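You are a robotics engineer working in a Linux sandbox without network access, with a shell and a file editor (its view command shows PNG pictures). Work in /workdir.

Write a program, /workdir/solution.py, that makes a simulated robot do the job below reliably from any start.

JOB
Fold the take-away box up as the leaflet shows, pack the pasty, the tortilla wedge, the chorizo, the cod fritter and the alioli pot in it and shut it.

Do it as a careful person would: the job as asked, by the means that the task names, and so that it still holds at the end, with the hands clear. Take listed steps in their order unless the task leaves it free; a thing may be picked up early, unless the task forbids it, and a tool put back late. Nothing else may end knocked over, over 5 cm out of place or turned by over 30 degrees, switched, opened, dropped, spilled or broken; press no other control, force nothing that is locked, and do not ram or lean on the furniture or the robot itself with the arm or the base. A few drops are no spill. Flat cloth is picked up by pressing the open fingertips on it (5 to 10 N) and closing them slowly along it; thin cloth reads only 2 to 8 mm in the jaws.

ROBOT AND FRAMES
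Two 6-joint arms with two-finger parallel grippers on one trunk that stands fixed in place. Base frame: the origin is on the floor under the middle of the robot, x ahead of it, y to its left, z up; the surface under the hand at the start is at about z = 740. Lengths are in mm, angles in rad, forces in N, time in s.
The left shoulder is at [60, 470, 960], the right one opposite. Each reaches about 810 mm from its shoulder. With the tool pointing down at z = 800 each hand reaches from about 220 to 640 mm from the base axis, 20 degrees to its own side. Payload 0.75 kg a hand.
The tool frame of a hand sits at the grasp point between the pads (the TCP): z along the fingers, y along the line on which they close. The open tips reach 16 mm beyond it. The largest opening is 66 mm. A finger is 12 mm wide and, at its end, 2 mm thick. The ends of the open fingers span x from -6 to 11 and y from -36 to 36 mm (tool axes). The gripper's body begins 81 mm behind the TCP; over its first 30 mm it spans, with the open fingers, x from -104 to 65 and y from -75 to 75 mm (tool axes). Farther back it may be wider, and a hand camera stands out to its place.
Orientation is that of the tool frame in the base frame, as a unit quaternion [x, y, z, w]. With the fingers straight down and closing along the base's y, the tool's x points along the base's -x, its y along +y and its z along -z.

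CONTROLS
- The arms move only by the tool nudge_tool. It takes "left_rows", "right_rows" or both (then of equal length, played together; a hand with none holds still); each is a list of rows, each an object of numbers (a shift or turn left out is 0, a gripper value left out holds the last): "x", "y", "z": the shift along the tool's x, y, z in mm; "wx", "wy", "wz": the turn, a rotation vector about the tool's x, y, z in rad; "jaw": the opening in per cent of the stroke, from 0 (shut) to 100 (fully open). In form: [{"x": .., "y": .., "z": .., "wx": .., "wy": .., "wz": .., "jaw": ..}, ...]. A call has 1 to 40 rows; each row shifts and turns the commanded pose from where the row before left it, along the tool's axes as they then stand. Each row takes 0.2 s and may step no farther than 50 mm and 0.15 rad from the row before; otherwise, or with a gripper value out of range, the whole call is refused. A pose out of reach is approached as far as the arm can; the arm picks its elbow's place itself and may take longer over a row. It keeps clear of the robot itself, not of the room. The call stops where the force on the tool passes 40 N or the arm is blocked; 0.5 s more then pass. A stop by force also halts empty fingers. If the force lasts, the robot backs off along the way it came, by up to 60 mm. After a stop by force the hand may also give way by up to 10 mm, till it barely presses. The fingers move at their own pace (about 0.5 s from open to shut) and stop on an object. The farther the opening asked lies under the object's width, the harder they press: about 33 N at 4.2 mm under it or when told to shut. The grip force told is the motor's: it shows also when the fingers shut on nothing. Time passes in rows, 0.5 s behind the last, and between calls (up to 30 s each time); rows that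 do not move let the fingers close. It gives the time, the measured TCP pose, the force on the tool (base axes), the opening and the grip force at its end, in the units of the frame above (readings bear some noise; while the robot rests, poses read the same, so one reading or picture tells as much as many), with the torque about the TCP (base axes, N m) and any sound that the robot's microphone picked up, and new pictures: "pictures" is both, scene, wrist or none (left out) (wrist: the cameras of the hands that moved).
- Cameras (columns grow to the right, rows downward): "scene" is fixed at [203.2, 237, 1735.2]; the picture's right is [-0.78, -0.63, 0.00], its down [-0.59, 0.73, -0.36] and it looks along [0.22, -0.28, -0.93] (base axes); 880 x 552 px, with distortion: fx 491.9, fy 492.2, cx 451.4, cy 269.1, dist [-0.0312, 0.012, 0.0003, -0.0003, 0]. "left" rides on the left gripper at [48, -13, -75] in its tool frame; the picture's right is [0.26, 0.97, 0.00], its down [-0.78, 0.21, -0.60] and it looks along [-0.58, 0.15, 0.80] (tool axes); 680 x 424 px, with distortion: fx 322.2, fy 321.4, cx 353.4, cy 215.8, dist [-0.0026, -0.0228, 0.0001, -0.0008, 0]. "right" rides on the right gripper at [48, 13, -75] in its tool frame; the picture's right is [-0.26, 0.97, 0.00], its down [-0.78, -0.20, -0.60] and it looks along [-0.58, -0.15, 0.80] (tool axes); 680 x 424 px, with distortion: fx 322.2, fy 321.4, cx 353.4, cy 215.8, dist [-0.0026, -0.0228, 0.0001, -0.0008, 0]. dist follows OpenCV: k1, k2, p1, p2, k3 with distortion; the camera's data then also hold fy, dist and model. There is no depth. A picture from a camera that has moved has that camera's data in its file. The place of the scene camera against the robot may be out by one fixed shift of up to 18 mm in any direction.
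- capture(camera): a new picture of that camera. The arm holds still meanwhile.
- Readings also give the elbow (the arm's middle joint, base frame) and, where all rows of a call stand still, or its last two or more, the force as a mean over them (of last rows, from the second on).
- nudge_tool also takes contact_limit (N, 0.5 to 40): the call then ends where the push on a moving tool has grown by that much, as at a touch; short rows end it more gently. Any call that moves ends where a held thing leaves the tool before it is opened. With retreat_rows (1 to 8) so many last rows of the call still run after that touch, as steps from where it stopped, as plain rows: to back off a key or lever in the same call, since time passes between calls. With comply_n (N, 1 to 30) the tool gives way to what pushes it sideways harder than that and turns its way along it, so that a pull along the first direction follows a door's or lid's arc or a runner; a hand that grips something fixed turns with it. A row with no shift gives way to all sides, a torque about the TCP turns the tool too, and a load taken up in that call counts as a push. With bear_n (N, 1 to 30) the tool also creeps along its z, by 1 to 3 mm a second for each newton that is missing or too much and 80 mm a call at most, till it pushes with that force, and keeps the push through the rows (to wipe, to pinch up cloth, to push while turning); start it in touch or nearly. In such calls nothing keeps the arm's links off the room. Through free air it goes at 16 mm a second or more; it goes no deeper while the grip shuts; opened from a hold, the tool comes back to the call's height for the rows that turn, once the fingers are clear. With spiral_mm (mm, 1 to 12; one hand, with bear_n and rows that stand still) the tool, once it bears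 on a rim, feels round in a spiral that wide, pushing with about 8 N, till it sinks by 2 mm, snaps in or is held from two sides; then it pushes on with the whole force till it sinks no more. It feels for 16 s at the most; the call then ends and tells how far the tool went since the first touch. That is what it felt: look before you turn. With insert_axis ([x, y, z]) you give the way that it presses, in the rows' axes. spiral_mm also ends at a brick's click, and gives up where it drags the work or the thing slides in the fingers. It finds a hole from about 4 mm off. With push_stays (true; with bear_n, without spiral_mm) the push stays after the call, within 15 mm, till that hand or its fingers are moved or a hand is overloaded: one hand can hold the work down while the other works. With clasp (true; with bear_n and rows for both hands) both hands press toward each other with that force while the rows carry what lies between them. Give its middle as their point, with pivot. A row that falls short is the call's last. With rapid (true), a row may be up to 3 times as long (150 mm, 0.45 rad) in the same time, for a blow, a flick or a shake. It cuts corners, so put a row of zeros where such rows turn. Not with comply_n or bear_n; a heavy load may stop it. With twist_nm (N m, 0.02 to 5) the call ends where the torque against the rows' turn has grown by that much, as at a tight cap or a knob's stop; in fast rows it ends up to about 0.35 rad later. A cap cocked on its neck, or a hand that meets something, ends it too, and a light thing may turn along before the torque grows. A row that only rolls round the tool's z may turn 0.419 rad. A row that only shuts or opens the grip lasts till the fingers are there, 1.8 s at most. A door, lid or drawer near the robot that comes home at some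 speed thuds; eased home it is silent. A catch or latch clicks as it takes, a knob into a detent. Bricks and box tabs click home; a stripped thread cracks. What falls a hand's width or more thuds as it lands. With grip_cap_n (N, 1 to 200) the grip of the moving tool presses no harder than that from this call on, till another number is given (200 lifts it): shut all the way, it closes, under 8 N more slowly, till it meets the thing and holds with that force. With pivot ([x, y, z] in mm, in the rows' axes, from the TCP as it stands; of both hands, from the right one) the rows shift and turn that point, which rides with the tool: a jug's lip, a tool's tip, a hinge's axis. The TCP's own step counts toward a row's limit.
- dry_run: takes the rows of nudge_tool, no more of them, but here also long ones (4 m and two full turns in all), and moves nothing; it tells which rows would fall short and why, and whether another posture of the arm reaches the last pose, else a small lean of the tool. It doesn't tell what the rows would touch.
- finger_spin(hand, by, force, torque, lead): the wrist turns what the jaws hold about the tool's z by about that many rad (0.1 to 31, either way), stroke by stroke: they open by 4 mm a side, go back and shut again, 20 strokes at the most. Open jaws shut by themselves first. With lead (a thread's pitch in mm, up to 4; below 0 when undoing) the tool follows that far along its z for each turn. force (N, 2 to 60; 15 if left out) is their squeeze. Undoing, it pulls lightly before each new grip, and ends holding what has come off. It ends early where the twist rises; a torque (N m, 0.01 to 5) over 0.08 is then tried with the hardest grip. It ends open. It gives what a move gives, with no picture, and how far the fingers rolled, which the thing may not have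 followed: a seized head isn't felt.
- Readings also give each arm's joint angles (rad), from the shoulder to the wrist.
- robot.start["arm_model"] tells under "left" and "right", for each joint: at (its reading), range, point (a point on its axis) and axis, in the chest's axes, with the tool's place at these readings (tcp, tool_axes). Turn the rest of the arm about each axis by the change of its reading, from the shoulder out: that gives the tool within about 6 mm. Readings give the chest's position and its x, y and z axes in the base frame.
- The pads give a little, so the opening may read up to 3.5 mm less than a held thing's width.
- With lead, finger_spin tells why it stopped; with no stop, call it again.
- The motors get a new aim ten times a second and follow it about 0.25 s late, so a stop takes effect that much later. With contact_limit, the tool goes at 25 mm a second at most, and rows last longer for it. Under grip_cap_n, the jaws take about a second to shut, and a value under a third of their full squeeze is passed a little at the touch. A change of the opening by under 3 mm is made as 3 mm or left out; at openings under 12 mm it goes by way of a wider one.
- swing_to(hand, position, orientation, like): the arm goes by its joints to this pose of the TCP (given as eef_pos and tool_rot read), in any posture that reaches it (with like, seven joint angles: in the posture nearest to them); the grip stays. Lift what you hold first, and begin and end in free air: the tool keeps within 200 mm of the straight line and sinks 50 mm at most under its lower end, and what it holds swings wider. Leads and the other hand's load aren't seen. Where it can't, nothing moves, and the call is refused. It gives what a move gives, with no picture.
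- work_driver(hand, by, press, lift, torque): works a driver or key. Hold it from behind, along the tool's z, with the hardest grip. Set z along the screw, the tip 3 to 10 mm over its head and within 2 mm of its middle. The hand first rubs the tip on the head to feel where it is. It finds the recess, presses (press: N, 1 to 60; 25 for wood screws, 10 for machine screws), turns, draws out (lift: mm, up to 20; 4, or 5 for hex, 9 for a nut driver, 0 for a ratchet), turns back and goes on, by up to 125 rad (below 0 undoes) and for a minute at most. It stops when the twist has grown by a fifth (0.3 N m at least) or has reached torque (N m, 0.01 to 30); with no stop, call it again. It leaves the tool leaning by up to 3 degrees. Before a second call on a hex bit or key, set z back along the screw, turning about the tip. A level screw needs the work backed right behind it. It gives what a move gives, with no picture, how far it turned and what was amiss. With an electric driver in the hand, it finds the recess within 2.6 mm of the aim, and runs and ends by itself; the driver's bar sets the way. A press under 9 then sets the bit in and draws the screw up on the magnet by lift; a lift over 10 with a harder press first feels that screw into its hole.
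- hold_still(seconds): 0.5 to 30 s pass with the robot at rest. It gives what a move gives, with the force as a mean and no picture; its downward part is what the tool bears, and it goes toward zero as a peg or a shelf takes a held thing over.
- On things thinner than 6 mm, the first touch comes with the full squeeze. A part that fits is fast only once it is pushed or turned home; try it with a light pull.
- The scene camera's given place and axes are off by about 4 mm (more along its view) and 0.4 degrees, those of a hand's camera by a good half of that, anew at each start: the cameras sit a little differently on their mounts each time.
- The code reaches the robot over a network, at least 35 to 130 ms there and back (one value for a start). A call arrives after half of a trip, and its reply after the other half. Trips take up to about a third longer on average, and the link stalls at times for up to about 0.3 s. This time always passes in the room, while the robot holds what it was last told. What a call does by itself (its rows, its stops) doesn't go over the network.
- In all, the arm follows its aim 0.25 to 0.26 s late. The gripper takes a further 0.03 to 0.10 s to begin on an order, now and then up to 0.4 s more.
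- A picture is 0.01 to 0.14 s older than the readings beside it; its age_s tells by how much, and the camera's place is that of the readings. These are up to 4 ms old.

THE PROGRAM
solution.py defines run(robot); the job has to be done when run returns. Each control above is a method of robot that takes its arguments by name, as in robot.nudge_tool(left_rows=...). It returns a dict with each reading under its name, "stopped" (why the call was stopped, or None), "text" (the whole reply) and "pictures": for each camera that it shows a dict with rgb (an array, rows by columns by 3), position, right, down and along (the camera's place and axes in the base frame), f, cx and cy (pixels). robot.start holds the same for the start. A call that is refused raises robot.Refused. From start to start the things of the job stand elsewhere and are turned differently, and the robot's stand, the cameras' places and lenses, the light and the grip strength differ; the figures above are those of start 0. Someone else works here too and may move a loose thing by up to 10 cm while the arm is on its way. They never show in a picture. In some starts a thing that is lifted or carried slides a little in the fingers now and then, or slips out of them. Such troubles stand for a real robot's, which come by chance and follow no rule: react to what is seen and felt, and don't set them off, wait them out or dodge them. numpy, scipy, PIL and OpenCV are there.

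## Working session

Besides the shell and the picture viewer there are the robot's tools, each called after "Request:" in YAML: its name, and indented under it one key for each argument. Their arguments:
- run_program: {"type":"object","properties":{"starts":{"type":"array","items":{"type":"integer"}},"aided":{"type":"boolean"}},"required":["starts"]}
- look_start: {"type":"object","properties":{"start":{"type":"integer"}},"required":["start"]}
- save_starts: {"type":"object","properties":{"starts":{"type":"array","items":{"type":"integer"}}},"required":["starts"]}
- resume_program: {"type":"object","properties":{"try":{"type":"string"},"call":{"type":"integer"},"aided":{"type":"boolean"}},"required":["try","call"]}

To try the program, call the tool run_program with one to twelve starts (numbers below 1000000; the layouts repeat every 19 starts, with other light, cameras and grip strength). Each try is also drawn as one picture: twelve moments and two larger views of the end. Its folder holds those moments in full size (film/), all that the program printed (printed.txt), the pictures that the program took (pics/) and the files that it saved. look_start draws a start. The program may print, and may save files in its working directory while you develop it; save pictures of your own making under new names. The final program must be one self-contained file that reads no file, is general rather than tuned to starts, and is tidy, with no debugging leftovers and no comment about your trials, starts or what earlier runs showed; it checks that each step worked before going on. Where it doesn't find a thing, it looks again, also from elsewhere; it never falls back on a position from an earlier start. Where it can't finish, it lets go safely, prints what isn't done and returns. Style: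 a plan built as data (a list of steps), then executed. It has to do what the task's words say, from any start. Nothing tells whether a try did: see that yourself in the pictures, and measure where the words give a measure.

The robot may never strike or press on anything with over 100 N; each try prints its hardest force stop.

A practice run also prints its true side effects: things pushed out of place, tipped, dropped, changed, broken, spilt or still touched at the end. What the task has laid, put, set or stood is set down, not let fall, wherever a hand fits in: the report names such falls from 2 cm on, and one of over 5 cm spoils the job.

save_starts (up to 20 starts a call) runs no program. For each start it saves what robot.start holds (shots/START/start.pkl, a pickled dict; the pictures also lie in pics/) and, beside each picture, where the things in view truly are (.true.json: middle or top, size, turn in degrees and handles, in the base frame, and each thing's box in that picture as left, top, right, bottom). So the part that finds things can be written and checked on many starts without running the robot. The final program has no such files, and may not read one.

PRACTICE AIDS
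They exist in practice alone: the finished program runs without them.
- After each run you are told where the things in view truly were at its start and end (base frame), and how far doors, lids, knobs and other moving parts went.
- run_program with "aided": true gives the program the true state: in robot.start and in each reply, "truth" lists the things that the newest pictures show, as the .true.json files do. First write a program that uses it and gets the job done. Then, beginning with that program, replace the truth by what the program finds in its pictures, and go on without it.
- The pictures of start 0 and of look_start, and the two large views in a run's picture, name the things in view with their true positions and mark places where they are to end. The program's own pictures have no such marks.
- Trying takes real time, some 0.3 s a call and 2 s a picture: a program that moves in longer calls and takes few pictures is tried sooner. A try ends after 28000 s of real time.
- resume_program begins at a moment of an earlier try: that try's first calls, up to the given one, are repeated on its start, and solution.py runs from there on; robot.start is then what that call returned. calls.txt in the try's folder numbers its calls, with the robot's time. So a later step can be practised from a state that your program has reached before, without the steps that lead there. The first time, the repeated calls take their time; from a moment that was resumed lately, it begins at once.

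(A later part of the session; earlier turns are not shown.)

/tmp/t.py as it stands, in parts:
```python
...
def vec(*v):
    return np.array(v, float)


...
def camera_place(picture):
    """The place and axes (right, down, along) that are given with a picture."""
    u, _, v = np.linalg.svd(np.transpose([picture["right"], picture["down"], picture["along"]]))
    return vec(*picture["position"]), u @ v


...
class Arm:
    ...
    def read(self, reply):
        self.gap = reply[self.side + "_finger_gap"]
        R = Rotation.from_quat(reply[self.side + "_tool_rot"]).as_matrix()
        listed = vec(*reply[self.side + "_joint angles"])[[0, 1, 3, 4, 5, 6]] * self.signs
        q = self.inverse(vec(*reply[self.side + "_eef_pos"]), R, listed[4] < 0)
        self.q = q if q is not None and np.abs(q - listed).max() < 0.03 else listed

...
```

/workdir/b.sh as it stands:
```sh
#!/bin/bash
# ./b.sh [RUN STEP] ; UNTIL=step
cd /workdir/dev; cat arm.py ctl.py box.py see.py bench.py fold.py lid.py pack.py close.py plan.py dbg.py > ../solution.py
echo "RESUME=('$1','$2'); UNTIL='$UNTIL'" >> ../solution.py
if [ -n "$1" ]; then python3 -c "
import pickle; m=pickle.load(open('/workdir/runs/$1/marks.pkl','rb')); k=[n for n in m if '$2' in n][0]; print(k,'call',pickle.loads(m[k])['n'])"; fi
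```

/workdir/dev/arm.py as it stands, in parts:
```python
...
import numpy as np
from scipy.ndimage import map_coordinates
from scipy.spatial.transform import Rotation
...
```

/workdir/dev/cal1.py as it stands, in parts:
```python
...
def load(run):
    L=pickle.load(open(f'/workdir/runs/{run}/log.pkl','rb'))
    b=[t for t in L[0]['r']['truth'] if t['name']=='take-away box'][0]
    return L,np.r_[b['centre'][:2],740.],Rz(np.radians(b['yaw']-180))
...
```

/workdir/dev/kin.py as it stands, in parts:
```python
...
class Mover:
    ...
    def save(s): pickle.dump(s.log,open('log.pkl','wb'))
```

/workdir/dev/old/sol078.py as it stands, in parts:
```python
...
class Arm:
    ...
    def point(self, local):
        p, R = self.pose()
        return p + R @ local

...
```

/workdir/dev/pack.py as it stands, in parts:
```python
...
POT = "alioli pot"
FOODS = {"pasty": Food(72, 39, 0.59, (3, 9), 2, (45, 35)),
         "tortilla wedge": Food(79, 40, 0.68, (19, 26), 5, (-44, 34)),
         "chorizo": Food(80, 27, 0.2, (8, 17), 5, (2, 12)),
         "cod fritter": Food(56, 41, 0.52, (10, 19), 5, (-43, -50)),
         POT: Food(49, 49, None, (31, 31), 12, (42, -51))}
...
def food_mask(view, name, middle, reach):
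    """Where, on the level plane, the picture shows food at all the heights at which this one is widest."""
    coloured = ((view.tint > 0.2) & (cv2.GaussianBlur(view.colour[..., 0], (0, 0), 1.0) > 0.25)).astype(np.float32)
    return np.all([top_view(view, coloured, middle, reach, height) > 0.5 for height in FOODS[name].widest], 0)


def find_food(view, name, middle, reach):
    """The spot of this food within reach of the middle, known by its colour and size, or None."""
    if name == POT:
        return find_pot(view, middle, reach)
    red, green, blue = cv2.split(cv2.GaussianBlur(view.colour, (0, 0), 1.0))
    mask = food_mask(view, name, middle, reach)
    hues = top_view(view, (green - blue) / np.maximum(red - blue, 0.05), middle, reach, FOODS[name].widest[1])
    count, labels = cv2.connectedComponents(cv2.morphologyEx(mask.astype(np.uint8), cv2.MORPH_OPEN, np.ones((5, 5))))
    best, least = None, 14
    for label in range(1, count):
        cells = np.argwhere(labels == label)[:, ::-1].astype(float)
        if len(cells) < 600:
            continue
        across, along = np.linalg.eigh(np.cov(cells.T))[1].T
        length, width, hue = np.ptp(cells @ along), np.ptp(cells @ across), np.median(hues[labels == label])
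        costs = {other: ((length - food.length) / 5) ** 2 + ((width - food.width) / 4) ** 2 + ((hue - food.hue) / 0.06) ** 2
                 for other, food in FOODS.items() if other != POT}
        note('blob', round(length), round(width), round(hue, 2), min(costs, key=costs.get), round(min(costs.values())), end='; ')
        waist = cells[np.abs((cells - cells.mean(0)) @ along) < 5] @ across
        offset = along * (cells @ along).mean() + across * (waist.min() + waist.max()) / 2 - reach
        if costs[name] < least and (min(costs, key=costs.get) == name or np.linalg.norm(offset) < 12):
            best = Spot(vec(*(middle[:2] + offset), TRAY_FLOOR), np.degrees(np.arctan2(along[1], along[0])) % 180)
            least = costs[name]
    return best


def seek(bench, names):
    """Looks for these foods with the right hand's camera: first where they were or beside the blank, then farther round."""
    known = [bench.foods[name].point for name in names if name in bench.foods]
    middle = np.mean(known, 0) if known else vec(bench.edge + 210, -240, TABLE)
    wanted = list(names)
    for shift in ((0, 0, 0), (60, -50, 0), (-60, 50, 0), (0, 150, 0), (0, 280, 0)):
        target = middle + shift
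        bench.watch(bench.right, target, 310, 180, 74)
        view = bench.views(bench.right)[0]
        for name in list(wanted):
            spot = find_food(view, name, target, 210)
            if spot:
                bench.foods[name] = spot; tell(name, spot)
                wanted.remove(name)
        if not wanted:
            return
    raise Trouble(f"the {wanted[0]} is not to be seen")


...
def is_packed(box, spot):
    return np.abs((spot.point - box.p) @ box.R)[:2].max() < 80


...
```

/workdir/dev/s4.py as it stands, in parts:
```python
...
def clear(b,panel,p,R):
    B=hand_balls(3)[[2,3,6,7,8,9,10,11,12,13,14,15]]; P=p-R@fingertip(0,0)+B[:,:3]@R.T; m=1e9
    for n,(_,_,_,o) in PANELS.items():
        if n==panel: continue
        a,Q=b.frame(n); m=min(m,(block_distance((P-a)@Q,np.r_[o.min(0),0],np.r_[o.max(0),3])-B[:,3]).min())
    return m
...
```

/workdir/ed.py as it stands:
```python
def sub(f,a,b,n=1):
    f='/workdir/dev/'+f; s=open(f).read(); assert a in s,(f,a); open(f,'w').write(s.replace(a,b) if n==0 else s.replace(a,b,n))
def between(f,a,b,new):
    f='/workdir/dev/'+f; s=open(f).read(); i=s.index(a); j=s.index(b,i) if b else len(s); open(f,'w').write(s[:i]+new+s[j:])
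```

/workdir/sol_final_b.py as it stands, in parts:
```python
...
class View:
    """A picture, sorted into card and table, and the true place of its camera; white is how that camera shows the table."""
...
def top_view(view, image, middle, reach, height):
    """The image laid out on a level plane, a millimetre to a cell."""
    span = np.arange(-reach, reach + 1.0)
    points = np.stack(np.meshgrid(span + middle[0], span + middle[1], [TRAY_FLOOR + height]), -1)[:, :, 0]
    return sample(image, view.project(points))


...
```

View /tmp/a.png

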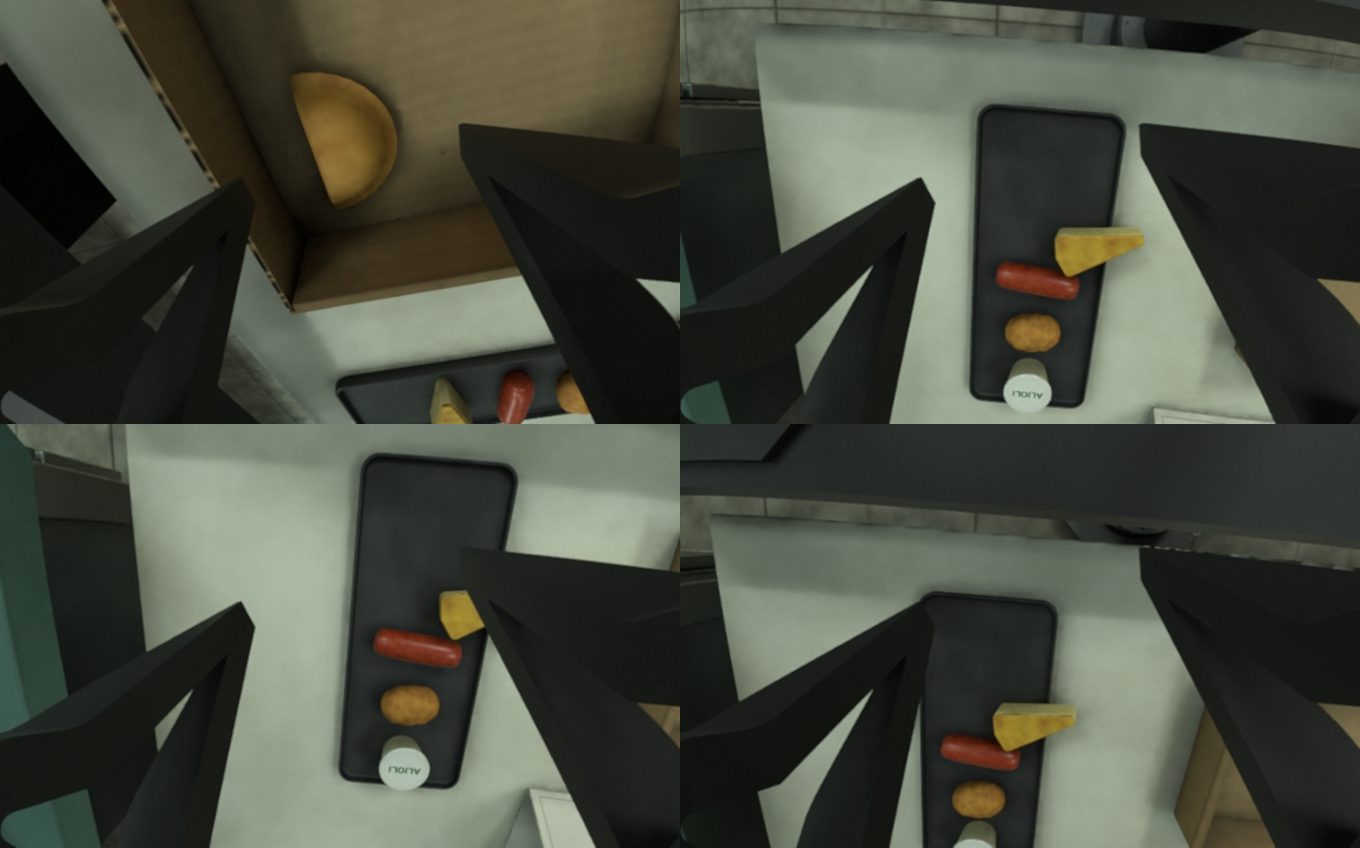

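```bash
cd /workdir; python3 - <<'EOF'
from ed import *
sub('pack.py','''def find_food(view, name, middle, reach):
''','''def patches(mask):
    """The cells of each patch in the mask; patches that only touch are also given singly."""
    mask = cv2.morphologyEx(mask.astype(np.uint8), cv2.MORPH_OPEN, np.ones((5, 5)))
    depth = cv2.distanceTransform(mask, cv2.DIST_L2, 5)
    whole, parted = (cv2.connectedComponents((depth > level).astype(np.uint8))[1].astype(np.uint16) for level in (0, 10))
    for level in np.repeat(np.arange(9, -1, -1), 7):
        parted = np.where((parted == 0) & (depth > level), cv2.dilate(parted, np.ones((3, 3))), parted)
    large = np.isin(whole, np.flatnonzero(np.bincount(whole.ravel()) > 2800))
    found = [np.argwhere(labels == label)[:, ::-1] for labels in (whole, parted * large) for label in np.unique(labels)[1:]]
    return [cells for cells in found if len(cells) >= 600]


def find_food(view, name, middle, reach):
''')
sub('pack.py','''    mask = food_mask(view, name, middle, reach)
    hues''','''    hues''')
sub('pack.py','''    count, labels = cv2.connectedComponents(cv2.morphologyEx(mask.astype(np.uint8), cv2.MORPH_OPEN, np.ones((5, 5))))
    best, least = None, 14
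    for label in range(1, count):
        cells = np.argwhere(labels == label)[:, ::-1].astype(float)
        if len(cells) < 600:
            continue
''','''    best, least = None, 14
    for cells in patches(food_mask(view, name, middle, reach)):
''')
sub('pack.py','np.median(hues[labels == label])','np.median(hues[cells[:, 1], cells[:, 0]])')
EOF
cat > dev/v9.py <<'EOF'
import sys,json,pickle,time
exec(''.join(open(f'/workdir/dev/{n}.py').read() for n in 'arm ctl box see bench fold lid pack close plan dbg'.split()))
from PIL import Image
run='/workdir/runs/108_start320'
m=pickle.loads(pickle.load(open(run+'/marks.pkl','rb'))['pack the tortilla wedge']); white=m['other']['white']['right']
for n in (356,385,389,408,391,393):
    j=json.load(open(f'{run}/pics/{n}_right.json')); pic=dict(j,rgb=np.array(Image.open(f'{run}/pics/{n}_right.png').convert('RGB')))
    v=View(pic,camera_place(pic),white)
    for name in ('tortilla wedge','chorizo'):
        LOG.clear(); t=time.time(); s=find_food(v,name,vec(345,-280,744),210); print(n,name,s and (s.point[:2],round(s.bearing)),''.join(LOG)[:230],'%.2fs'%(time.time()-t))
EOF
python3 dev/v9.py; grep -l "left the tool" runs/*/log.txt | while read f; do awk -v f=$f '/^== /{s=$0} /STOP.*left the tool/&&s~/pack/{print f,s}' $f; done
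```

```text
356 tortilla wedge (array([ 347.2, -312.3]), 87) blob 80 38 0.69 tortilla wedge 0; blob 80 27 0.17 chorizo 0; blob 55 39 0.53 cod fritter 0;  0.09s
356 chorizo (array([ 409., -307.]), 81) blob 82 27 0.17 chorizo 0; blob 83 38 0.69 tortilla wedge 1; blob 56 40 0.53 cod fritter 0;  0.09s
385 tortilla wedge None blob 140 61 0.61 tortilla wedge 180; blob 54 40 0.53 cod fritter 0; blob 80 28 0.17 chorizo 0; blob 59 49 0.69 cod fritter 13;  0.09s
385 chorizo (array([ 408.6, -309.5]), 77) blob 145 62 0.61 tortilla wedge 205; blob 56 40 0.53 cod fritter 0; blob 81 28 0.17 chorizo 0; blob 86 59 0.69 tortilla wedge 24;  0.08s
389 tortilla wedge (array([ 370.2, -266.4]), 111) blob 134 60 0.39 tortilla wedge 170; blob 55 42 0.53 cod fritter 0; blob 79 28 0.16 chorizo 0; blob 82 54 0.69 tortilla wedge 13;  0.08s
389 chorizo (array([ 405.6, -312.2]), 77) blob 137 62 0.34 tortilla wedge 197; blob 56 42 0.53 cod fritter 0; blob 81 27 0.16 chorizo 1; blob 83 55 0.69 tortilla wedge 15;  0.08s
408 tortilla wedge (array([ 371.7, -262.1]), 114) blob 140 61 0.61 tortilla wedge 177; blob 55 40 0.53 cod fritter 0; blob 79 28 0.17 chorizo 0; blob 83 55 0.69 tortilla wedge 14;  0.08s
408 chorizo (array([ 408.5, -309. ]), 77) blob 144 63 0.61 tortilla wedge 203; blob 56 40 0.53 cod fritter 0; blob 82 28 0.17 chorizo 0; blob 86 57 0.69 tortilla wedge 21;  0.08s
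391 tortilla wedge None blob 43 21 0.67 cod fritter 37;  0.07s
391 chorizo None blob 44 22 0.67 cod fritter 36;  0.08s
393 tortilla wedge None blob 45 20 0.53 cod fritter 32;  0.08s
393 chorizo None blob 45 20 0.53 cod fritter 32;  0.08s
runs/079_start12/log.txt == pack the pasty #320 t=980 real=1592
runs/079_start12/log.txt == pack the pasty #320 t=980 real=1592
runs/079_start12/log.txt == pack the pasty #320 t=980 real=1592
runs/079_start16/log.txt == pack the pasty #318 t=984 real=1704
runs/079_start16/log.txt == pack the pasty #318 t=984 real=1704
runs/079_start16/log.txt == pack the pasty #318 t=984 real=1704
runs/079_start7/log.txt == pack the pasty #338 t=1032 real=1651
runs/079_start7/log.txt == pack the pasty #338 t=1032 real=1651
runs/079_start7/log.txt == pack the pasty #338 t=1032 real=1651
runs/084_start15/log.txt == pack the tortilla wedge #376 t=1048 real=1578
runs/084_start15/log.txt == pack the tortilla wedge #376 t=1048 real=1578
runs/094_start215/log.txt == pack the tortilla wedge #310 t=908 real=1655
runs/094_start235/log.txt == pack the chorizo #328 t=947 real=1727
runs/108_start320/log.txt == pack the tortilla wedge #321 t=913 real=1647
```

```bash
cd /workdir; cat >> dev/v9.py <<'EOF'
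ims=[]
for n in (356,385,389,408):
    j=json.load(open(f'{run}/pics/{n}_right.json')); pic=dict(j,rgb=np.array(Image.open(f'{run}/pics/{n}_right.png').convert('RGB')))
    v=View(pic,camera_place(pic),white); c=vec(370,-280,744)
    rgb=np.stack([top_view(v,pic['rgb'][...,k].astype(np.float32),c,70,22) for k in range(3)],-1)
    m=food_mask(v,'tortilla wedge',c,70); lab=np.zeros(m.shape+(3,))
    for k,cells in enumerate(patches(m)): lab[cells[:,1],cells[:,0]]=[(255,0,0),(0,255,0),(0,0,255),(255,255,0)][k%4]
    ims.append(np.vstack([rgb,lab]))
Image.fromarray(np.hstack(ims).clip(0,255).astype(np.uint8)).resize((141*4*2,141*2*2),0).save('/tmp/a.png')
EOF
python3 dev/v9.py >/dev/null; sed -n '/^class View/,/^def outline/p' dev/see.py | head -50
```

```text
class View:
    """A picture, sorted into card and table, and the true place of its camera; white is how that camera shows the table."""

    def __init__(self, picture, place, white):
        self.place = place
        self.focal, self.centre = vec(picture["f"], picture.get("fy", picture["f"])), vec(picture["cx"], picture["cy"])
        self.distortion = picture.get("dist", np.zeros(5))
        rgb = cv2.GaussianBlur(np.asarray(picture["rgb"], np.float32), (0, 0), 0.7)
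        self.colour = rgb / np.float32(white * max(table_colour(picture)[2] / white[2], 0.7))
        smooth = cv2.GaussianBlur(self.colour, (0, 0), 1.0)
        self.light = smooth.mean(2)
        self.tint = (smooth[..., 0] - smooth[..., 2]) / (smooth.sum(2) + 0.03)
        card = (self.tint > 0.07) & (self.tint < 0.3) & (self.light > 0.16)
        self.kind = card * np.float32(1) - ((self.tint < 0.055) & (self.light > 0.45))  # card 1, table -1, else 0

    def moved(self, place):
        view = copy.copy(self)
        view.place = place
        return view

    def project(self, points):
        """The pixels of these points; those that lie far out of view are drawn in toward it."""
        local = (points - self.place[0]) @ self.place[1]
        xy = local[..., :2] / np.maximum(local[..., 2:], 10)
        r2 = np.minimum((xy ** 2).sum(-1, keepdims=True), 2.0)
        k1, k2, p1, p2, k3 = self.distortion
        skew = 2 * (xy @ vec(p2, p1))[..., None] * xy + r2 * vec(p2, p1)
        return (xy * (1 + r2 * (k1 + r2 * (k2 + r2 * k3))) + skew) * self.focal + self.centre


def sample(image, pixels):
    return map_coordinates(image, [pixels[..., 1], pixels[..., 0]], order=1)


def rim_points():
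    """Points round each panel of the flat blank, on both faces: the panel's number, the point, and its edge's way."""
    found = []
    for number, (parent, point, out, outline) in enumerate(PANELS.values()):
        for a, b in zip(outline, np.roll(outline, -1, 0)):
            if parent and abs(((a + b) / 2 - point[:2]) @ out[:2]) < 1:
                continue  # the edge along its own crease tells nothing of a panel
            length = np.linalg.norm(b - a)
            way = (b - a) / max(length, 1)
            found += [[number, *(a + way * t), 0, *way, 0] for t in np.arange(4, length - 3, 6)]
    found = np.array(found)
    return np.tile(found[:, 0].astype(int), 2), np.vstack([found[:, 1:4], found[:, 1:4] + CARD * EZ]), np.tile(found[:, 4:], (2, 1))


RIM_PANEL, RIM_POINT, RIM_WAY = rim_points()
```

View /tmp/a.png

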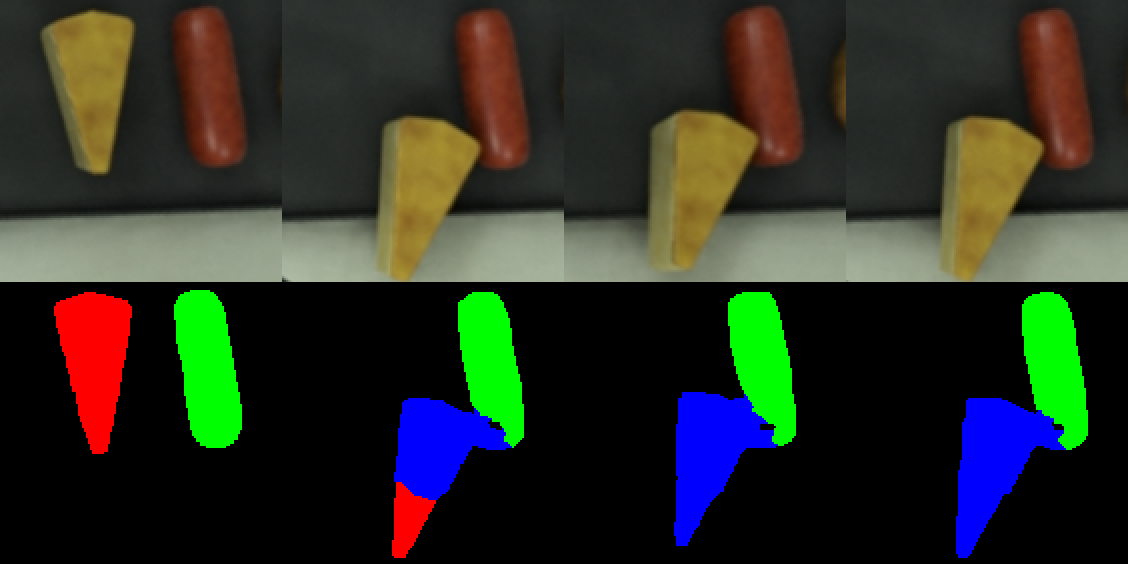

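```bash
cd /workdir; python3 - <<'EOF'
from ed import *
between('pack.py','def patches(mask):','def find_food(','''def patches(mask, alike):
    """The cells of each patch in the mask. Of one that is too large for a food, also its parts that are alike in hue."""
    mask = cv2.morphologyEx(mask.astype(np.uint8), cv2.MORPH_OPEN, np.ones((5, 5)))
    whole = cv2.connectedComponents(mask)[1]
    large = np.isin(whole, np.flatnonzero(np.bincount(whole.ravel()) > 2800)) & (whole > 0)
    depth = distance_transform_edt(binary_fill_holes(large & alike))
    cores = cv2.morphologyEx((depth > 9).astype(np.uint8), cv2.MORPH_OPEN, np.ones((3, 3)))
    parted = cv2.connectedComponents(cores)[1].astype(np.uint16)
    for level in np.repeat(np.arange(9, -1, -1), 7):  # the cores grow out again, so that they meet at the necks
        parted = np.where((parted == 0) & (depth > level), cv2.dilate(parted, np.ones((3, 3))), parted)
    found = [np.argwhere(labels == label)[:, ::-1] for labels in (whole, parted) for label in range(1, labels.max() + 1)]
    return [cells for cells in found if len(cells) >= 600]


''')
sub('pack.py','patches(food_mask(view, name, middle, reach)):','patches(food_mask(view, name, middle, reach), np.abs(hues - FOODS[name].hue) < 0.25):')
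sub('arm.py','from scipy.ndimage import map_coordinates','from scipy.ndimage import binary_fill_holes, distance_transform_edt, map_coordinates')
s=open('dev/v9.py').read().replace("patches(m))","patches(m,np.abs((lambda r,g,b:top_view(v,(g-b)/np.maximum(r-b,.05),c,70,26))(*cv2.split(cv2.GaussianBlur(v.colour,(0,0),1.0)))-.68)<.25))"); open('dev/v9.py','w').write(s)
EOF
python3 dev/v9.py | cut -c1-220
```

```text
356 tortilla wedge (array([ 347.2, -312.3]), 87) blob 80 38 0.69 tortilla wedge 0; blob 80 27 0.17 chorizo 0; blob 55 39 0.53 cod fritter 0;  0.09s
356 chorizo (array([ 409., -307.]), 81) blob 82 27 0.17 chorizo 0; blob 83 38 0.69 tortilla wedge 1; blob 56 40 0.53 cod fritter 0;  0.10s
385 tortilla wedge (array([ 372.1, -259.9]), 107) blob 140 61 0.61 tortilla wedge 180; blob 54 40 0.53 cod fritter 0; blob 82 41 0.69 tortilla wedge 0;  0.08s
385 chorizo (array([ 409.4, -305.7]), 82) blob 145 62 0.61 tortilla wedge 205; blob 56 40 0.53 cod fritter 0; blob 82 29 0.17 chorizo 1;  0.09s
389 tortilla wedge (array([ 370.6, -264. ]), 104) blob 134 60 0.39 tortilla wedge 170; blob 55 42 0.53 cod fritter 0; blob 78 39 0.69 tortilla wedge 0;  0.08s
389 chorizo (array([ 406.1, -308.5]), 81) blob 137 62 0.34 tortilla wedge 197; blob 56 42 0.53 cod fritter 0; blob 82 32 0.16 chorizo 2;  0.08s
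408 tortilla wedge (array([ 372.1, -259.9]), 107) blob 140 61 0.61 tortilla wedge 177; blob 55 40 0.53 cod fritter 0; blob 82 40 0.69 tortilla wedge 0;  0.08s
408 chorizo (array([ 409.3, -305.6]), 81) blob 144 63 0.61 tortilla wedge 203; blob 56 40 0.53 cod fritter 0; blob 82 29 0.17 chorizo 1;  0.08s
391 tortilla wedge None blob 43 21 0.67 cod fritter 37;  0.08s
391 chorizo None blob 44 22 0.67 cod fritter 36;  0.08s
393 tortilla wedge None blob 45 20 0.53 cod fritter 32;  0.08s
393 chorizo None blob 45 20 0.53 cod fritter 32;  0.08s
```

```bash
cd /workdir; cat > dev/v10.py <<'EOF'
import sys,json,pickle,time,glob,os
exec(''.join(open(f'/workdir/dev/{n}.py').read() for n in 'arm ctl box see bench fold lid pack close plan dbg'.split()))
from PIL import Image
new=patches; n=diff=0
for run in sorted(glob.glob('/workdir/runs/108_start3*'))+sorted(glob.glob('/workdir/runs/094_start*')):
    M=pickle.load(open(run+'/marks.pkl','rb'))
    if 'pack the pasty' not in M: continue
    m=pickle.loads(M['pack the pasty']); white=m['other']['white']['right']
    for f in sorted(glob.glob(run+'/pics/*_right.json'))[11:]:
        j=json.load(open(f)); pic=dict(j,rgb=np.array(Image.open(f[:-4]+'png').convert('RGB'))); p,R=camera_place(pic)
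        v=View(pic,(p,R),white); c=p+R[:,2]*(744-p[2])/R[2,2]
        for name in list(FOODS)[:4]:
            patches=new; a=find_food(v,name,c,150); patches=lambda m,al:new(m,al&False); b=find_food(v,name,c,150); n+=1
            if (a is None)!=(b is None) or a and np.linalg.norm(a.point-b.point)>1: diff+=1; print(f[14:],name,a and a.point[:2],b and b.point[:2])
print(n,diff)
EOF
timeout 570 python3 dev/v10.py | tail -40
```

```text
108_start320/pics/385_right.json tortilla wedge [ 372.2 -260. ] None
108_start320/pics/385_right.json chorizo [ 409.3 -305.5] None
108_start320/pics/387_right.json chorizo [ 411.5 -303.2] None
108_start320/pics/389_right.json tortilla wedge [ 370.5 -264.1] None
108_start320/pics/389_right.json chorizo [ 406.3 -308.4] None
108_start320/pics/408_right.json tortilla wedge [ 371.8 -260. ] None
108_start320/pics/408_right.json chorizo [ 409.3 -305.6] None
108_start320/pics/410_right.json chorizo [ 411.4 -302.9] None
108_start320/pics/412_right.json tortilla wedge [ 371.4 -263.9] None
108_start320/pics/412_right.json chorizo [ 405.9 -308.2] None
108_start320/pics/431_right.json tortilla wedge [ 372.1 -260.5] None
108_start320/pics/431_right.json chorizo [ 409.7 -305.9] None
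108_start320/pics/433_right.json chorizo [ 411.4 -303.1] None
108_start320/pics/435_right.json tortilla wedge [ 370.7 -263.9] None
108_start320/pics/435_right.json chorizo [ 405.6 -308.4] None
108_start322/pics/367_right.json cod fritter [453.1 -88.4] None
108_start324/pics/363_right.json cod fritter [438.3 -85.3] [330.1   8.8]
108_start331/pics/379_right.json tortilla wedge [402.2 -84. ] None
108_start331/pics/379_right.json cod fritter [336.6 -91.9] [338.6 -15.3]
094_start108/pics/365_right.json cod fritter [441.7 -71.9] None
1648 20
```

```bash
cd /workdir; cat > dev/v11.py <<'EOF'
import sys,json,pickle,time,glob,os
exec(''.join(open(f'/workdir/dev/{n}.py').read() for n in 'arm ctl box see bench fold lid pack close plan dbg'.split()))
from PIL import Image
new=patches; T={k:[] for k in FOODS}; F=[]
for run in sorted(glob.glob('/workdir/runs/108_start3*'))+sorted(glob.glob('/workdir/runs/094_start*')):
    M=pickle.load(open(run+'/marks.pkl','rb'))
    if 'pack the pasty' not in M: continue
    m=pickle.loads(M['pack the pasty']); white=m['other']['white']['right']
    for f in sorted(glob.glob(run+'/pics/*_right.json'))[11:]:
        j=json.load(open(f)); pic=dict(j,rgb=np.array(Image.open(f[:-4]+'png').convert('RGB'))); p,R=camera_place(pic)
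        v=View(pic,(p,R),white); c=p+R[:,2]*(744-p[2])/R[2,2]
        for name in list(FOODS)[:4]:
            a=find_food(v,name,c,150)
            if a:
                t=np.median(top_view(v,v.tint,a.point,9,FOODS[name].widest[1])); r=np.median(top_view(v,v.colour[...,0],a.point,9,FOODS[name].widest[1]))
                if -110<a.point[1]<-70: F.append((f[14:30],name,round(float(t),2),round(float(r),2)))
                else: T[name].append(t)
for k,t in T.items():
    if t: print(k,len(t),np.percentile(t,(0,1,5,50,100))*100)
print(F)
EOF
timeout 570 python3 dev/v11.py | tail -40
```

```text
pasty 164 [26.3 26.6 27.3 29.2 35.1]
tortilla wedge 142 [23.2 23.3 25.1 29.6 32.3]
chorizo 195 [25.3 26.3 31.1 41.3 46.1]
cod fritter 310 [22.  26.3 27.6 30.2 32.4]
[('108_start322/pic', 'cod fritter', 0.22, 0.37), ('108_start322/pic', 'cod fritter', 0.24, 0.31), ('108_start324/pic', 'cod fritter', 0.22, 0.33), ('108_start325/pic', 'pasty', 0.22, 0.29), ('108_start325/pic', 'cod fritter', 0.23, 0.29), ('108_start331/pic', 'cod fritter', 0.22, 0.39), ('108_start331/pic', 'tortilla wedge', 0.22, 0.37), ('108_start331/pic', 'cod fritter', 0.21, 0.39), ('094_start108/pic', 'cod fritter', 0.24, 0.29), ('094_start224/pic', 'cod fritter', 0.21, 0.37), ('094_start224/pic', 'pasty', 0.21, 0.4)]
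```

```bash
cd /workdir; cp dev/pack.py /tmp/pack_before.py; python3 - <<'EOF'
from ed import *
sub('pack.py','''    hues = top_view(view, (green - blue) / np.maximum(red - blue, 0.05), middle, reach, FOODS[name].widest[1])
''','''    hues, tints = (top_view(view, image, middle, reach, FOODS[name].widest[1])
                   for image in ((green - blue) / np.maximum(red - blue, 0.05), view.tint))
''')
sub('pack.py','''        costs = {other: ((length - food.length) / 5) ** 2 + ((width - food.width) / 4) ** 2 + ((hue - food.hue) / 0.06) ** 2
                 for other, food in FOODS.items() if other != POT}
''','''        dull = max(0.255 - np.median(tints[cells[:, 1], cells[:, 0]]), 0) / 0.011  # as card is
        costs = {other: ((length - food.length) / 5) ** 2 + ((width - food.width) / 4) ** 2 + ((hue - food.hue) / 0.06) ** 2
                 + dull ** 2 for other, food in FOODS.items() if other != POT}
''')
EOF
cat > dev/v12.py <<'EOF'
import sys,json,pickle,time,glob,os
exec(''.join(open(f'/workdir/dev/{n}.py').read() for n in 'arm ctl box see bench fold lid pack close plan dbg'.split()))
from PIL import Image
new=find_food; s=open('/tmp/pack_before.py').read(); exec(s[s.index('def find_food'):s.index('def seek')]); old=find_food; n=0
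for run in sorted(glob.glob('/workdir/runs/108_start3*'))+sorted(glob.glob('/workdir/runs/094_start*'))+sorted(glob.glob('/workdir/runs/086_start*')):
    M=pickle.load(open(run+'/marks.pkl','rb'))
    if 'pack the pasty' not in M: continue
    m=pickle.loads(M['pack the pasty']); white=m['other']['white']['right']
    for f in sorted(glob.glob(run+'/pics/*_right.json'))[11:]:
        j=json.load(open(f)); pic=dict(j,rgb=np.array(Image.open(f[:-4]+'png').convert('RGB'))); p,R=camera_place(pic)
        v=View(pic,(p,R),white); c=p+R[:,2]*(744-p[2])/R[2,2]
        for name in list(FOODS)[:4]:
            a=new(v,name,c,150); b=old(v,name,c,150); n+=1
            if (a is None)!=(b is None) or a and (np.linalg.norm(a.point-b.point)>1 or -110<a.point[1]<-70): print(f[14:-11].replace('pics/',''),name[:7],a and a.point[:2],b and b.point[:2])
print(n)
EOF
timeout 575 python3 dev/v12.py | tail -40
```

```text
108_start322/350 cod fri [338.3 -15.2] [382.  -87.3]
108_start322/367 cod fri None [453.1 -88.4]
108_start324/363 cod fri [330.1   8.8] [438.3 -85.3]
108_start325/370 pasty None [465.  -91.2]
108_start325/370 cod fri None [462.7 -84.3]
108_start331/345 cod fri [337.  -13.5] [374.4 -91.4]
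108_start331/379 tortill None [402.2 -84. ]
108_start331/379 cod fri [338.6 -15.3] [336.6 -91.9]
094_start106/358 cod fri [329.7   5.9] [263.2  17.7]
094_start108/365 cod fri None [441.7 -71.9]
094_start224/370 cod fri [333.  -4.] [370.8 -83. ]
094_start224/387 pasty None [355.1 -87.4]
086_start15/367 pasty None [374.1 -87.9]
086_start15/367 cod fri [335.5   4.2] [377.7 -80.7]
086_start15/382 cod fri [338.4  -9. ] [334.6 -88.5]
086_start42/338 cod fri [323.8  -4.2] [356.7 -75.2]
086_start42/353 pasty None [433.1 -82.3]
086_start44/363 pasty None [454.9 -95.6]
086_start46/351 cod fri [340.2  -6. ] [381.8 -81.4]
086_start55/385 cod fri [330.7 -16.6] [325.  -95.2]
086_start56/353 cod fri None [383.5 -96.1]
086_start58/376 cod fri None [374.5 -89.8]
2312
```

```bash
cd /workdir; python3 - <<'EOF'
from ed import *
sub('pack.py','''def find_food(view, name, middle, reach):
    """The spot of this food within reach of the middle, known by its colour and size, or None."""''','''def find_food(view, name, middle, reach, taken=()):
    """The spot of this food within reach of the middle, known by its colour and size, or None. Others stand where taken."""''')
sub('pack.py','''        if costs[name] < least and (min''','''        if any(np.linalg.norm(middle[:2] + offset - point[:2]) < 20 for point in taken):
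            continue
        if costs[name] < least and (min''')
sub('pack.py','''    wanted = list(names)
''','''    wanted = list(names)
    packed = [spot.point for name, spot in bench.foods.items() if name not in names and is_packed(bench.box, spot)]
''')
sub('pack.py','spot = find_food(view, name, target, 210)','spot = find_food(view, name, target, 210, packed)')
EOF
./b.sh 108_start320 "pack the tortilla"
```

```text
pack the tortilla wedge call 321
```

Request:
resume_program:
  try: "108_start320"
  call: 321
  aided: true

```text
start 320: the program ran to its end; ended at 1111 s after 118 calls; force stops 0; side effects: none; picture: runs/109_start320/film.png
truly, at the start (base frame, mm): take-away box middle [420.0, 213.0, 741.0], turned 169.0 degrees; pasty middle [278.0, -305.0, 754.0], turned -86.0 degrees; take-away box inside top [419.0, 212.0, 743.0], turned 169.0 degrees; tortilla wedge middle [340.0, -305.0, 757.0], turned -90.0 degrees; chorizo middle [402.0, -305.0, 756.0], turned -96.0 degrees; cod fritter middle [460.0, -305.0, 758.0], turned -82.0 degrees; alioli pot middle [522.0, -305.0, 759.0], turned -90.0 degrees; take-away box right back ear middle [278.0, 113.0, 741.0], turned to 0.0 degrees (shut 90.0, open 0.0); take-away box right lid wing middle [265.0, -11.0, 741.0], turned to 0.0 degrees (shut 90.0, open 0.0); take-away box back wall middle [396.0, 90.0, 741.0], turned to -0.0 degrees (shut 90.0, open 0.0); take-away box lid middle [374.0, -29.0, 741.0], turned to 0.0 degrees (shut 90.0, open 0.0); black order tray middle [400.0, -305.0, 746.0], turned -90.0 degrees; take-away box lid flap middle [353.0, -143.0, 741.0], turned to 0.0 degrees (shut 90.0, open 0.0); take-away box right side middle [301.0, 236.0, 741.0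], turned to 0.0 degrees (shut 90.0, open 0.0); take-away box left lid wing middle [483.0, -52.0, 741.0], turned to 0.0 degrees (shut 90.0, open 0.0); take-away box left back ear middle [515.0, 68.0, 741.0], turned to 0.0 degrees (shut 90.0, open 0.0)
truly, at the end (base frame, mm): take-away box middle [381.0, 124.0, 741.0], turned 15.0 degrees; pasty middle [345.0, 74.0, 753.0], turned -75.0 degrees; take-away box inside top [381.0, 126.0, 743.0], turned 15.0 degrees; tortilla wedge middle [423.0, -11.0, 753.0], turned -92.0 degrees; chorizo middle [380.0, 116.0, 755.0], turned -76.0 degrees; cod fritter middle [470.0, -305.0, 758.0], turned -82.0 degrees; alioli pot middle [531.0, -305.0, 759.0], turned -90.0 degrees; take-away box lid flap middle [305.0, 406.0, 894.0], turned to 69.9 degrees (shut 90.0, open 0.0); take-away box right lid wing middle [414.0, 355.0, 832.0], turned to 90.4 degrees (shut 90.0, open 0.0); take-away box lid middle [323.0, 340.0, 815.0], turned to 24.3 degrees (shut 90.0, open 0.0); take-away box left lid wing middle [239.0, 307.0, 832.0], turned to 96.0 degrees (shut 90.0, open 0.0); black order tray middle [412.0, -305.0, 746.0], turned -90.0 degrees; take-away box right back ear middle [423.0, 239.0, 766.0], turned to 87.7 degrees (shut 90.0, open 0.0); take-away box back wall middle [349.0, 245.0, 748.0], turned to 14.9 degrees (shut 90.0, open 0.0); take-away box left back ear middle [287.0, 204.0, 766.0], turned to 82.3 degrees (shut 90.0, open 0.0); take-away box right side middle [475.0, 150.0, 766.0], turned to 88.7 degrees (shut 90.0, open 0.0)
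truly, parts that move: take-away box right back ear turns from 90 (shut) to 0 (open) degrees: 0 at the start, -9.7 to 155 on the way, 87.7 at the end; take-away box right lid wing turns from 90 (shut) to 0 (open) degrees: 0 at the start, 0 to 157.3 on the way, 90.4 at the end; take-away box back wall turns from 90 (shut) to 0 (open) degrees: -0 at the start, -0.1 to 47.3 on the way, 14.9 at the end; take-away box lid turns from 90 (shut) to 0 (open) degrees: 0 at the start, 0 to 57.7 on the way, 24.3 at the end; take-away box lid flap turns from 90 (shut) to 0 (open) degrees: 0 at the start, -13.2 to 123.7 on the way, 69.9 at the end; take-away box right side turns from 90 (shut) to 0 (open) degrees: 0 at the start, 0 to 140.5 on the way, 88.7 at the end; take-away box left lid wing turns from 90 (shut) to 0 (open) degrees: 0 at the start, 0 to 161.7 on the way, 96 at the end; take-away box left back ear turns from 90 (shut) to 0 (open) degrees: 0 at the start, -0.9 to 143.9 on the way, 82.3 at the end
Trying to pack the chorizo: the right hand can't reach [386.  43. 822.].
pack the chorizo | the right hand can't reach [386.  43. 822.];
Trying to pack the cod fritter: the cod fritter is out of reach.
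Trying to pack the cod fritter: the cod fritter is out of reach.
Trying to pack the cod fritter: the cod fritter is out of reach.
Trying to pack the cod fritter: the cod fritter is out of reach.
pack the cod fritter | the cod fritter is out of reach; the cod fritter is out of reach; the cod fritter is out of reach; the cod fritter is out of reach;
GAVE UP
real 257 s
```

```bash
cd /workdir; sed 's/blob [^;]*; *//g; s/ front=.*| gap/ | gap/; s/ back=[0-9].*$//' runs/109_start320/log.txt | cut -c1-190 | head -60
```

```text
== pack the tortilla wedge #321 t=0 real=0
food tortilla wedge [ 346.2 -311.5] 90 d [ 1.2 -7.5] 0 z 757
Style(flip=180, lean=10, turns=(0, 0)) 0.8517043978637694
  look #326 392/0 [380.6  21.1] 178.8 d [-1.4  1.1] 0.8
food tortilla wedge [ 346.2 -310.4] 91 d [ 1.2 -6.4] 1 z 757
close tortilla wedge [-0.5 -0.4  0. ]
  down #331 box [382, 20, 741] y-182 t0 flap=70 | gap 52.7 F [1 0 4] gf 0 err [2 2 1]
  shut #332 box [382, 20, 741] y-182 t0 flap=70 | gap 29.8 F [0 1 4] gf 5 err [1 2 0]
  lifted #333 box [382, 20, 741] y-182 t0 flap=70 fw=96 rim=81 | gap 29.6 F [ 1  0 -7] gf 6 err [ 0  0 -2]
  over #334 box [382, 118, 741] y-166 t0 rim=81 | gap 29.9 F [ -8 -10   1] gf 5 err [-1  0 -1]
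  set #336 box [381, 125, 741] y-165 t0 | gap 29.1 F [2 2 4] gf 2 err [-2  1  2]
  free #337 box [381, 125, 741] y-165 t0 rim=81 | gap 66.0 F [ 6  7 -4] gf 0 err [ 0 -2  0]
food tortilla wedge [420.9 -18.7] 89 d [-2.1 -7.7] 1 z 753
== pack the chorizo #338 t=954 real=60
food chorizo [ 406.9 -303.9] 84 d [-0.1  1.1] 0 z 756
Style(flip=0, lean=0, turns=(0, 0)) 0.9936680909931939
  look #343 73/299 [401.6  36.5] -171.0 d [ 20.6 -88.5] -6.0
  look #343 298/7 [379.7 124.4] -164.5 d [-1.3 -0.6] 0.5
food chorizo [ 408.2 -302. ] 85 d [1.2 3. ] 1 z 756
close chorizo [-0.2 -0.3  0. ]
  down #348 box [381, 125, 741] y-165 t0 flap=70 nw=90 fw=96 lid=24 nbe=88 fbe=82
  shut #349 box [381, 125, 741] y-165 t0 flap=70 nw=90 fw=96 lid=24 nbe=88 fbe=82
  lifted #350 box [381, 125, 741] y-165 t0 flap=70 nw=90 fw=96 lid=24 nbe=88 fbe=82
TROUBLE the right hand can't reach [386.  43. 822.]
  look #364 363/9 [379.4 124.9] -164.5 d [-1.6 -0.1] 0.5
food chorizo [ 408.7 -302.1] 83 d [-0.3  0.9] 0 z 756
Style(flip=0, lean=32, turns=(0, 0)) -0.05149104215668249
  look #369 364/8 [379.6 124.8] -164.5 d [-1.4 -0.2] 0.5
food chorizo [ 409.5 -302.9] 82 d [0.5 0.1] -1 z 756
close chorizo [-0.2 -0.1  0. ]
  down #374 box [381, 125, 741] y-165 t0 flap=70 nw=90 lid=24 fw=96 nbe=88 fbe=82
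  shut #375 box [381, 125, 741] y-165 t0 flap=70 nw=90 lid=24 fw=96 nbe=88 fbe=82
  lifted #376 box [381, 125, 741] y-165 t0 flap=70 nw=90 lid=24 fw=96 nbe=88 fbe=82
  over #377 box [381, 125, 741] y-165 t0 rim=81 liner=98 | gap 26.0 F [-10 -13   1] gf 4 err [-2  0 -2]
  set #379 box [381, 125, 741] y-165 t0 liner=98 | gap 26.0 F [ -8 -10   3] gf 4 err [-1  2  2]
  free #380 box [381, 124, 741] y-165 t0 rim=81 liner=98 | gap 66.0 F [-10 -13   2] gf 0 err [-2  0  0]
food chorizo [379.9 116.8] 103 d [-0.1  0.8] -1 z 755
== pack the cod fritter #381 t=1037 real=176
food cod fritter [ 470.3 -302.8] 97 d [0.3 2.2] -1 z 758
Style(flip=0, lean=0, turns=(0, 0)) -inf
TROUBLE the cod fritter is out of reach
  look #396 371/8 [379.5 125.1] -164.5 d [-1.5  1.1] 0.5
food cod fritter [ 470.4 -303.4] 98 d [0.4 1.6] -0 z 758
Style(flip=0, lean=0, turns=(0, 0)) -inf
TROUBLE the cod fritter is out of reach
  look #411 362/8 [379.5 125.3] -164.5 d [-1.5  1.3] 0.5
food cod fritter [ 470.6 -303.3] 98 d [0.6 1.7] 0 z 758
Style(flip=0, lean=0, turns=(0, 0)) -inf
TROUBLE the cod fritter is out of reach
  look #426 362/7 [379.4 125.2] -164.5 d [-1.6  1.2] 0.5
food cod fritter [ 470.  -303.5] 98 d [0.  1.5] -0 z 758
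Style(flip=0, lean=0, turns=(0, 0)) -inf
TROUBLE the cod fritter is out of reach
```

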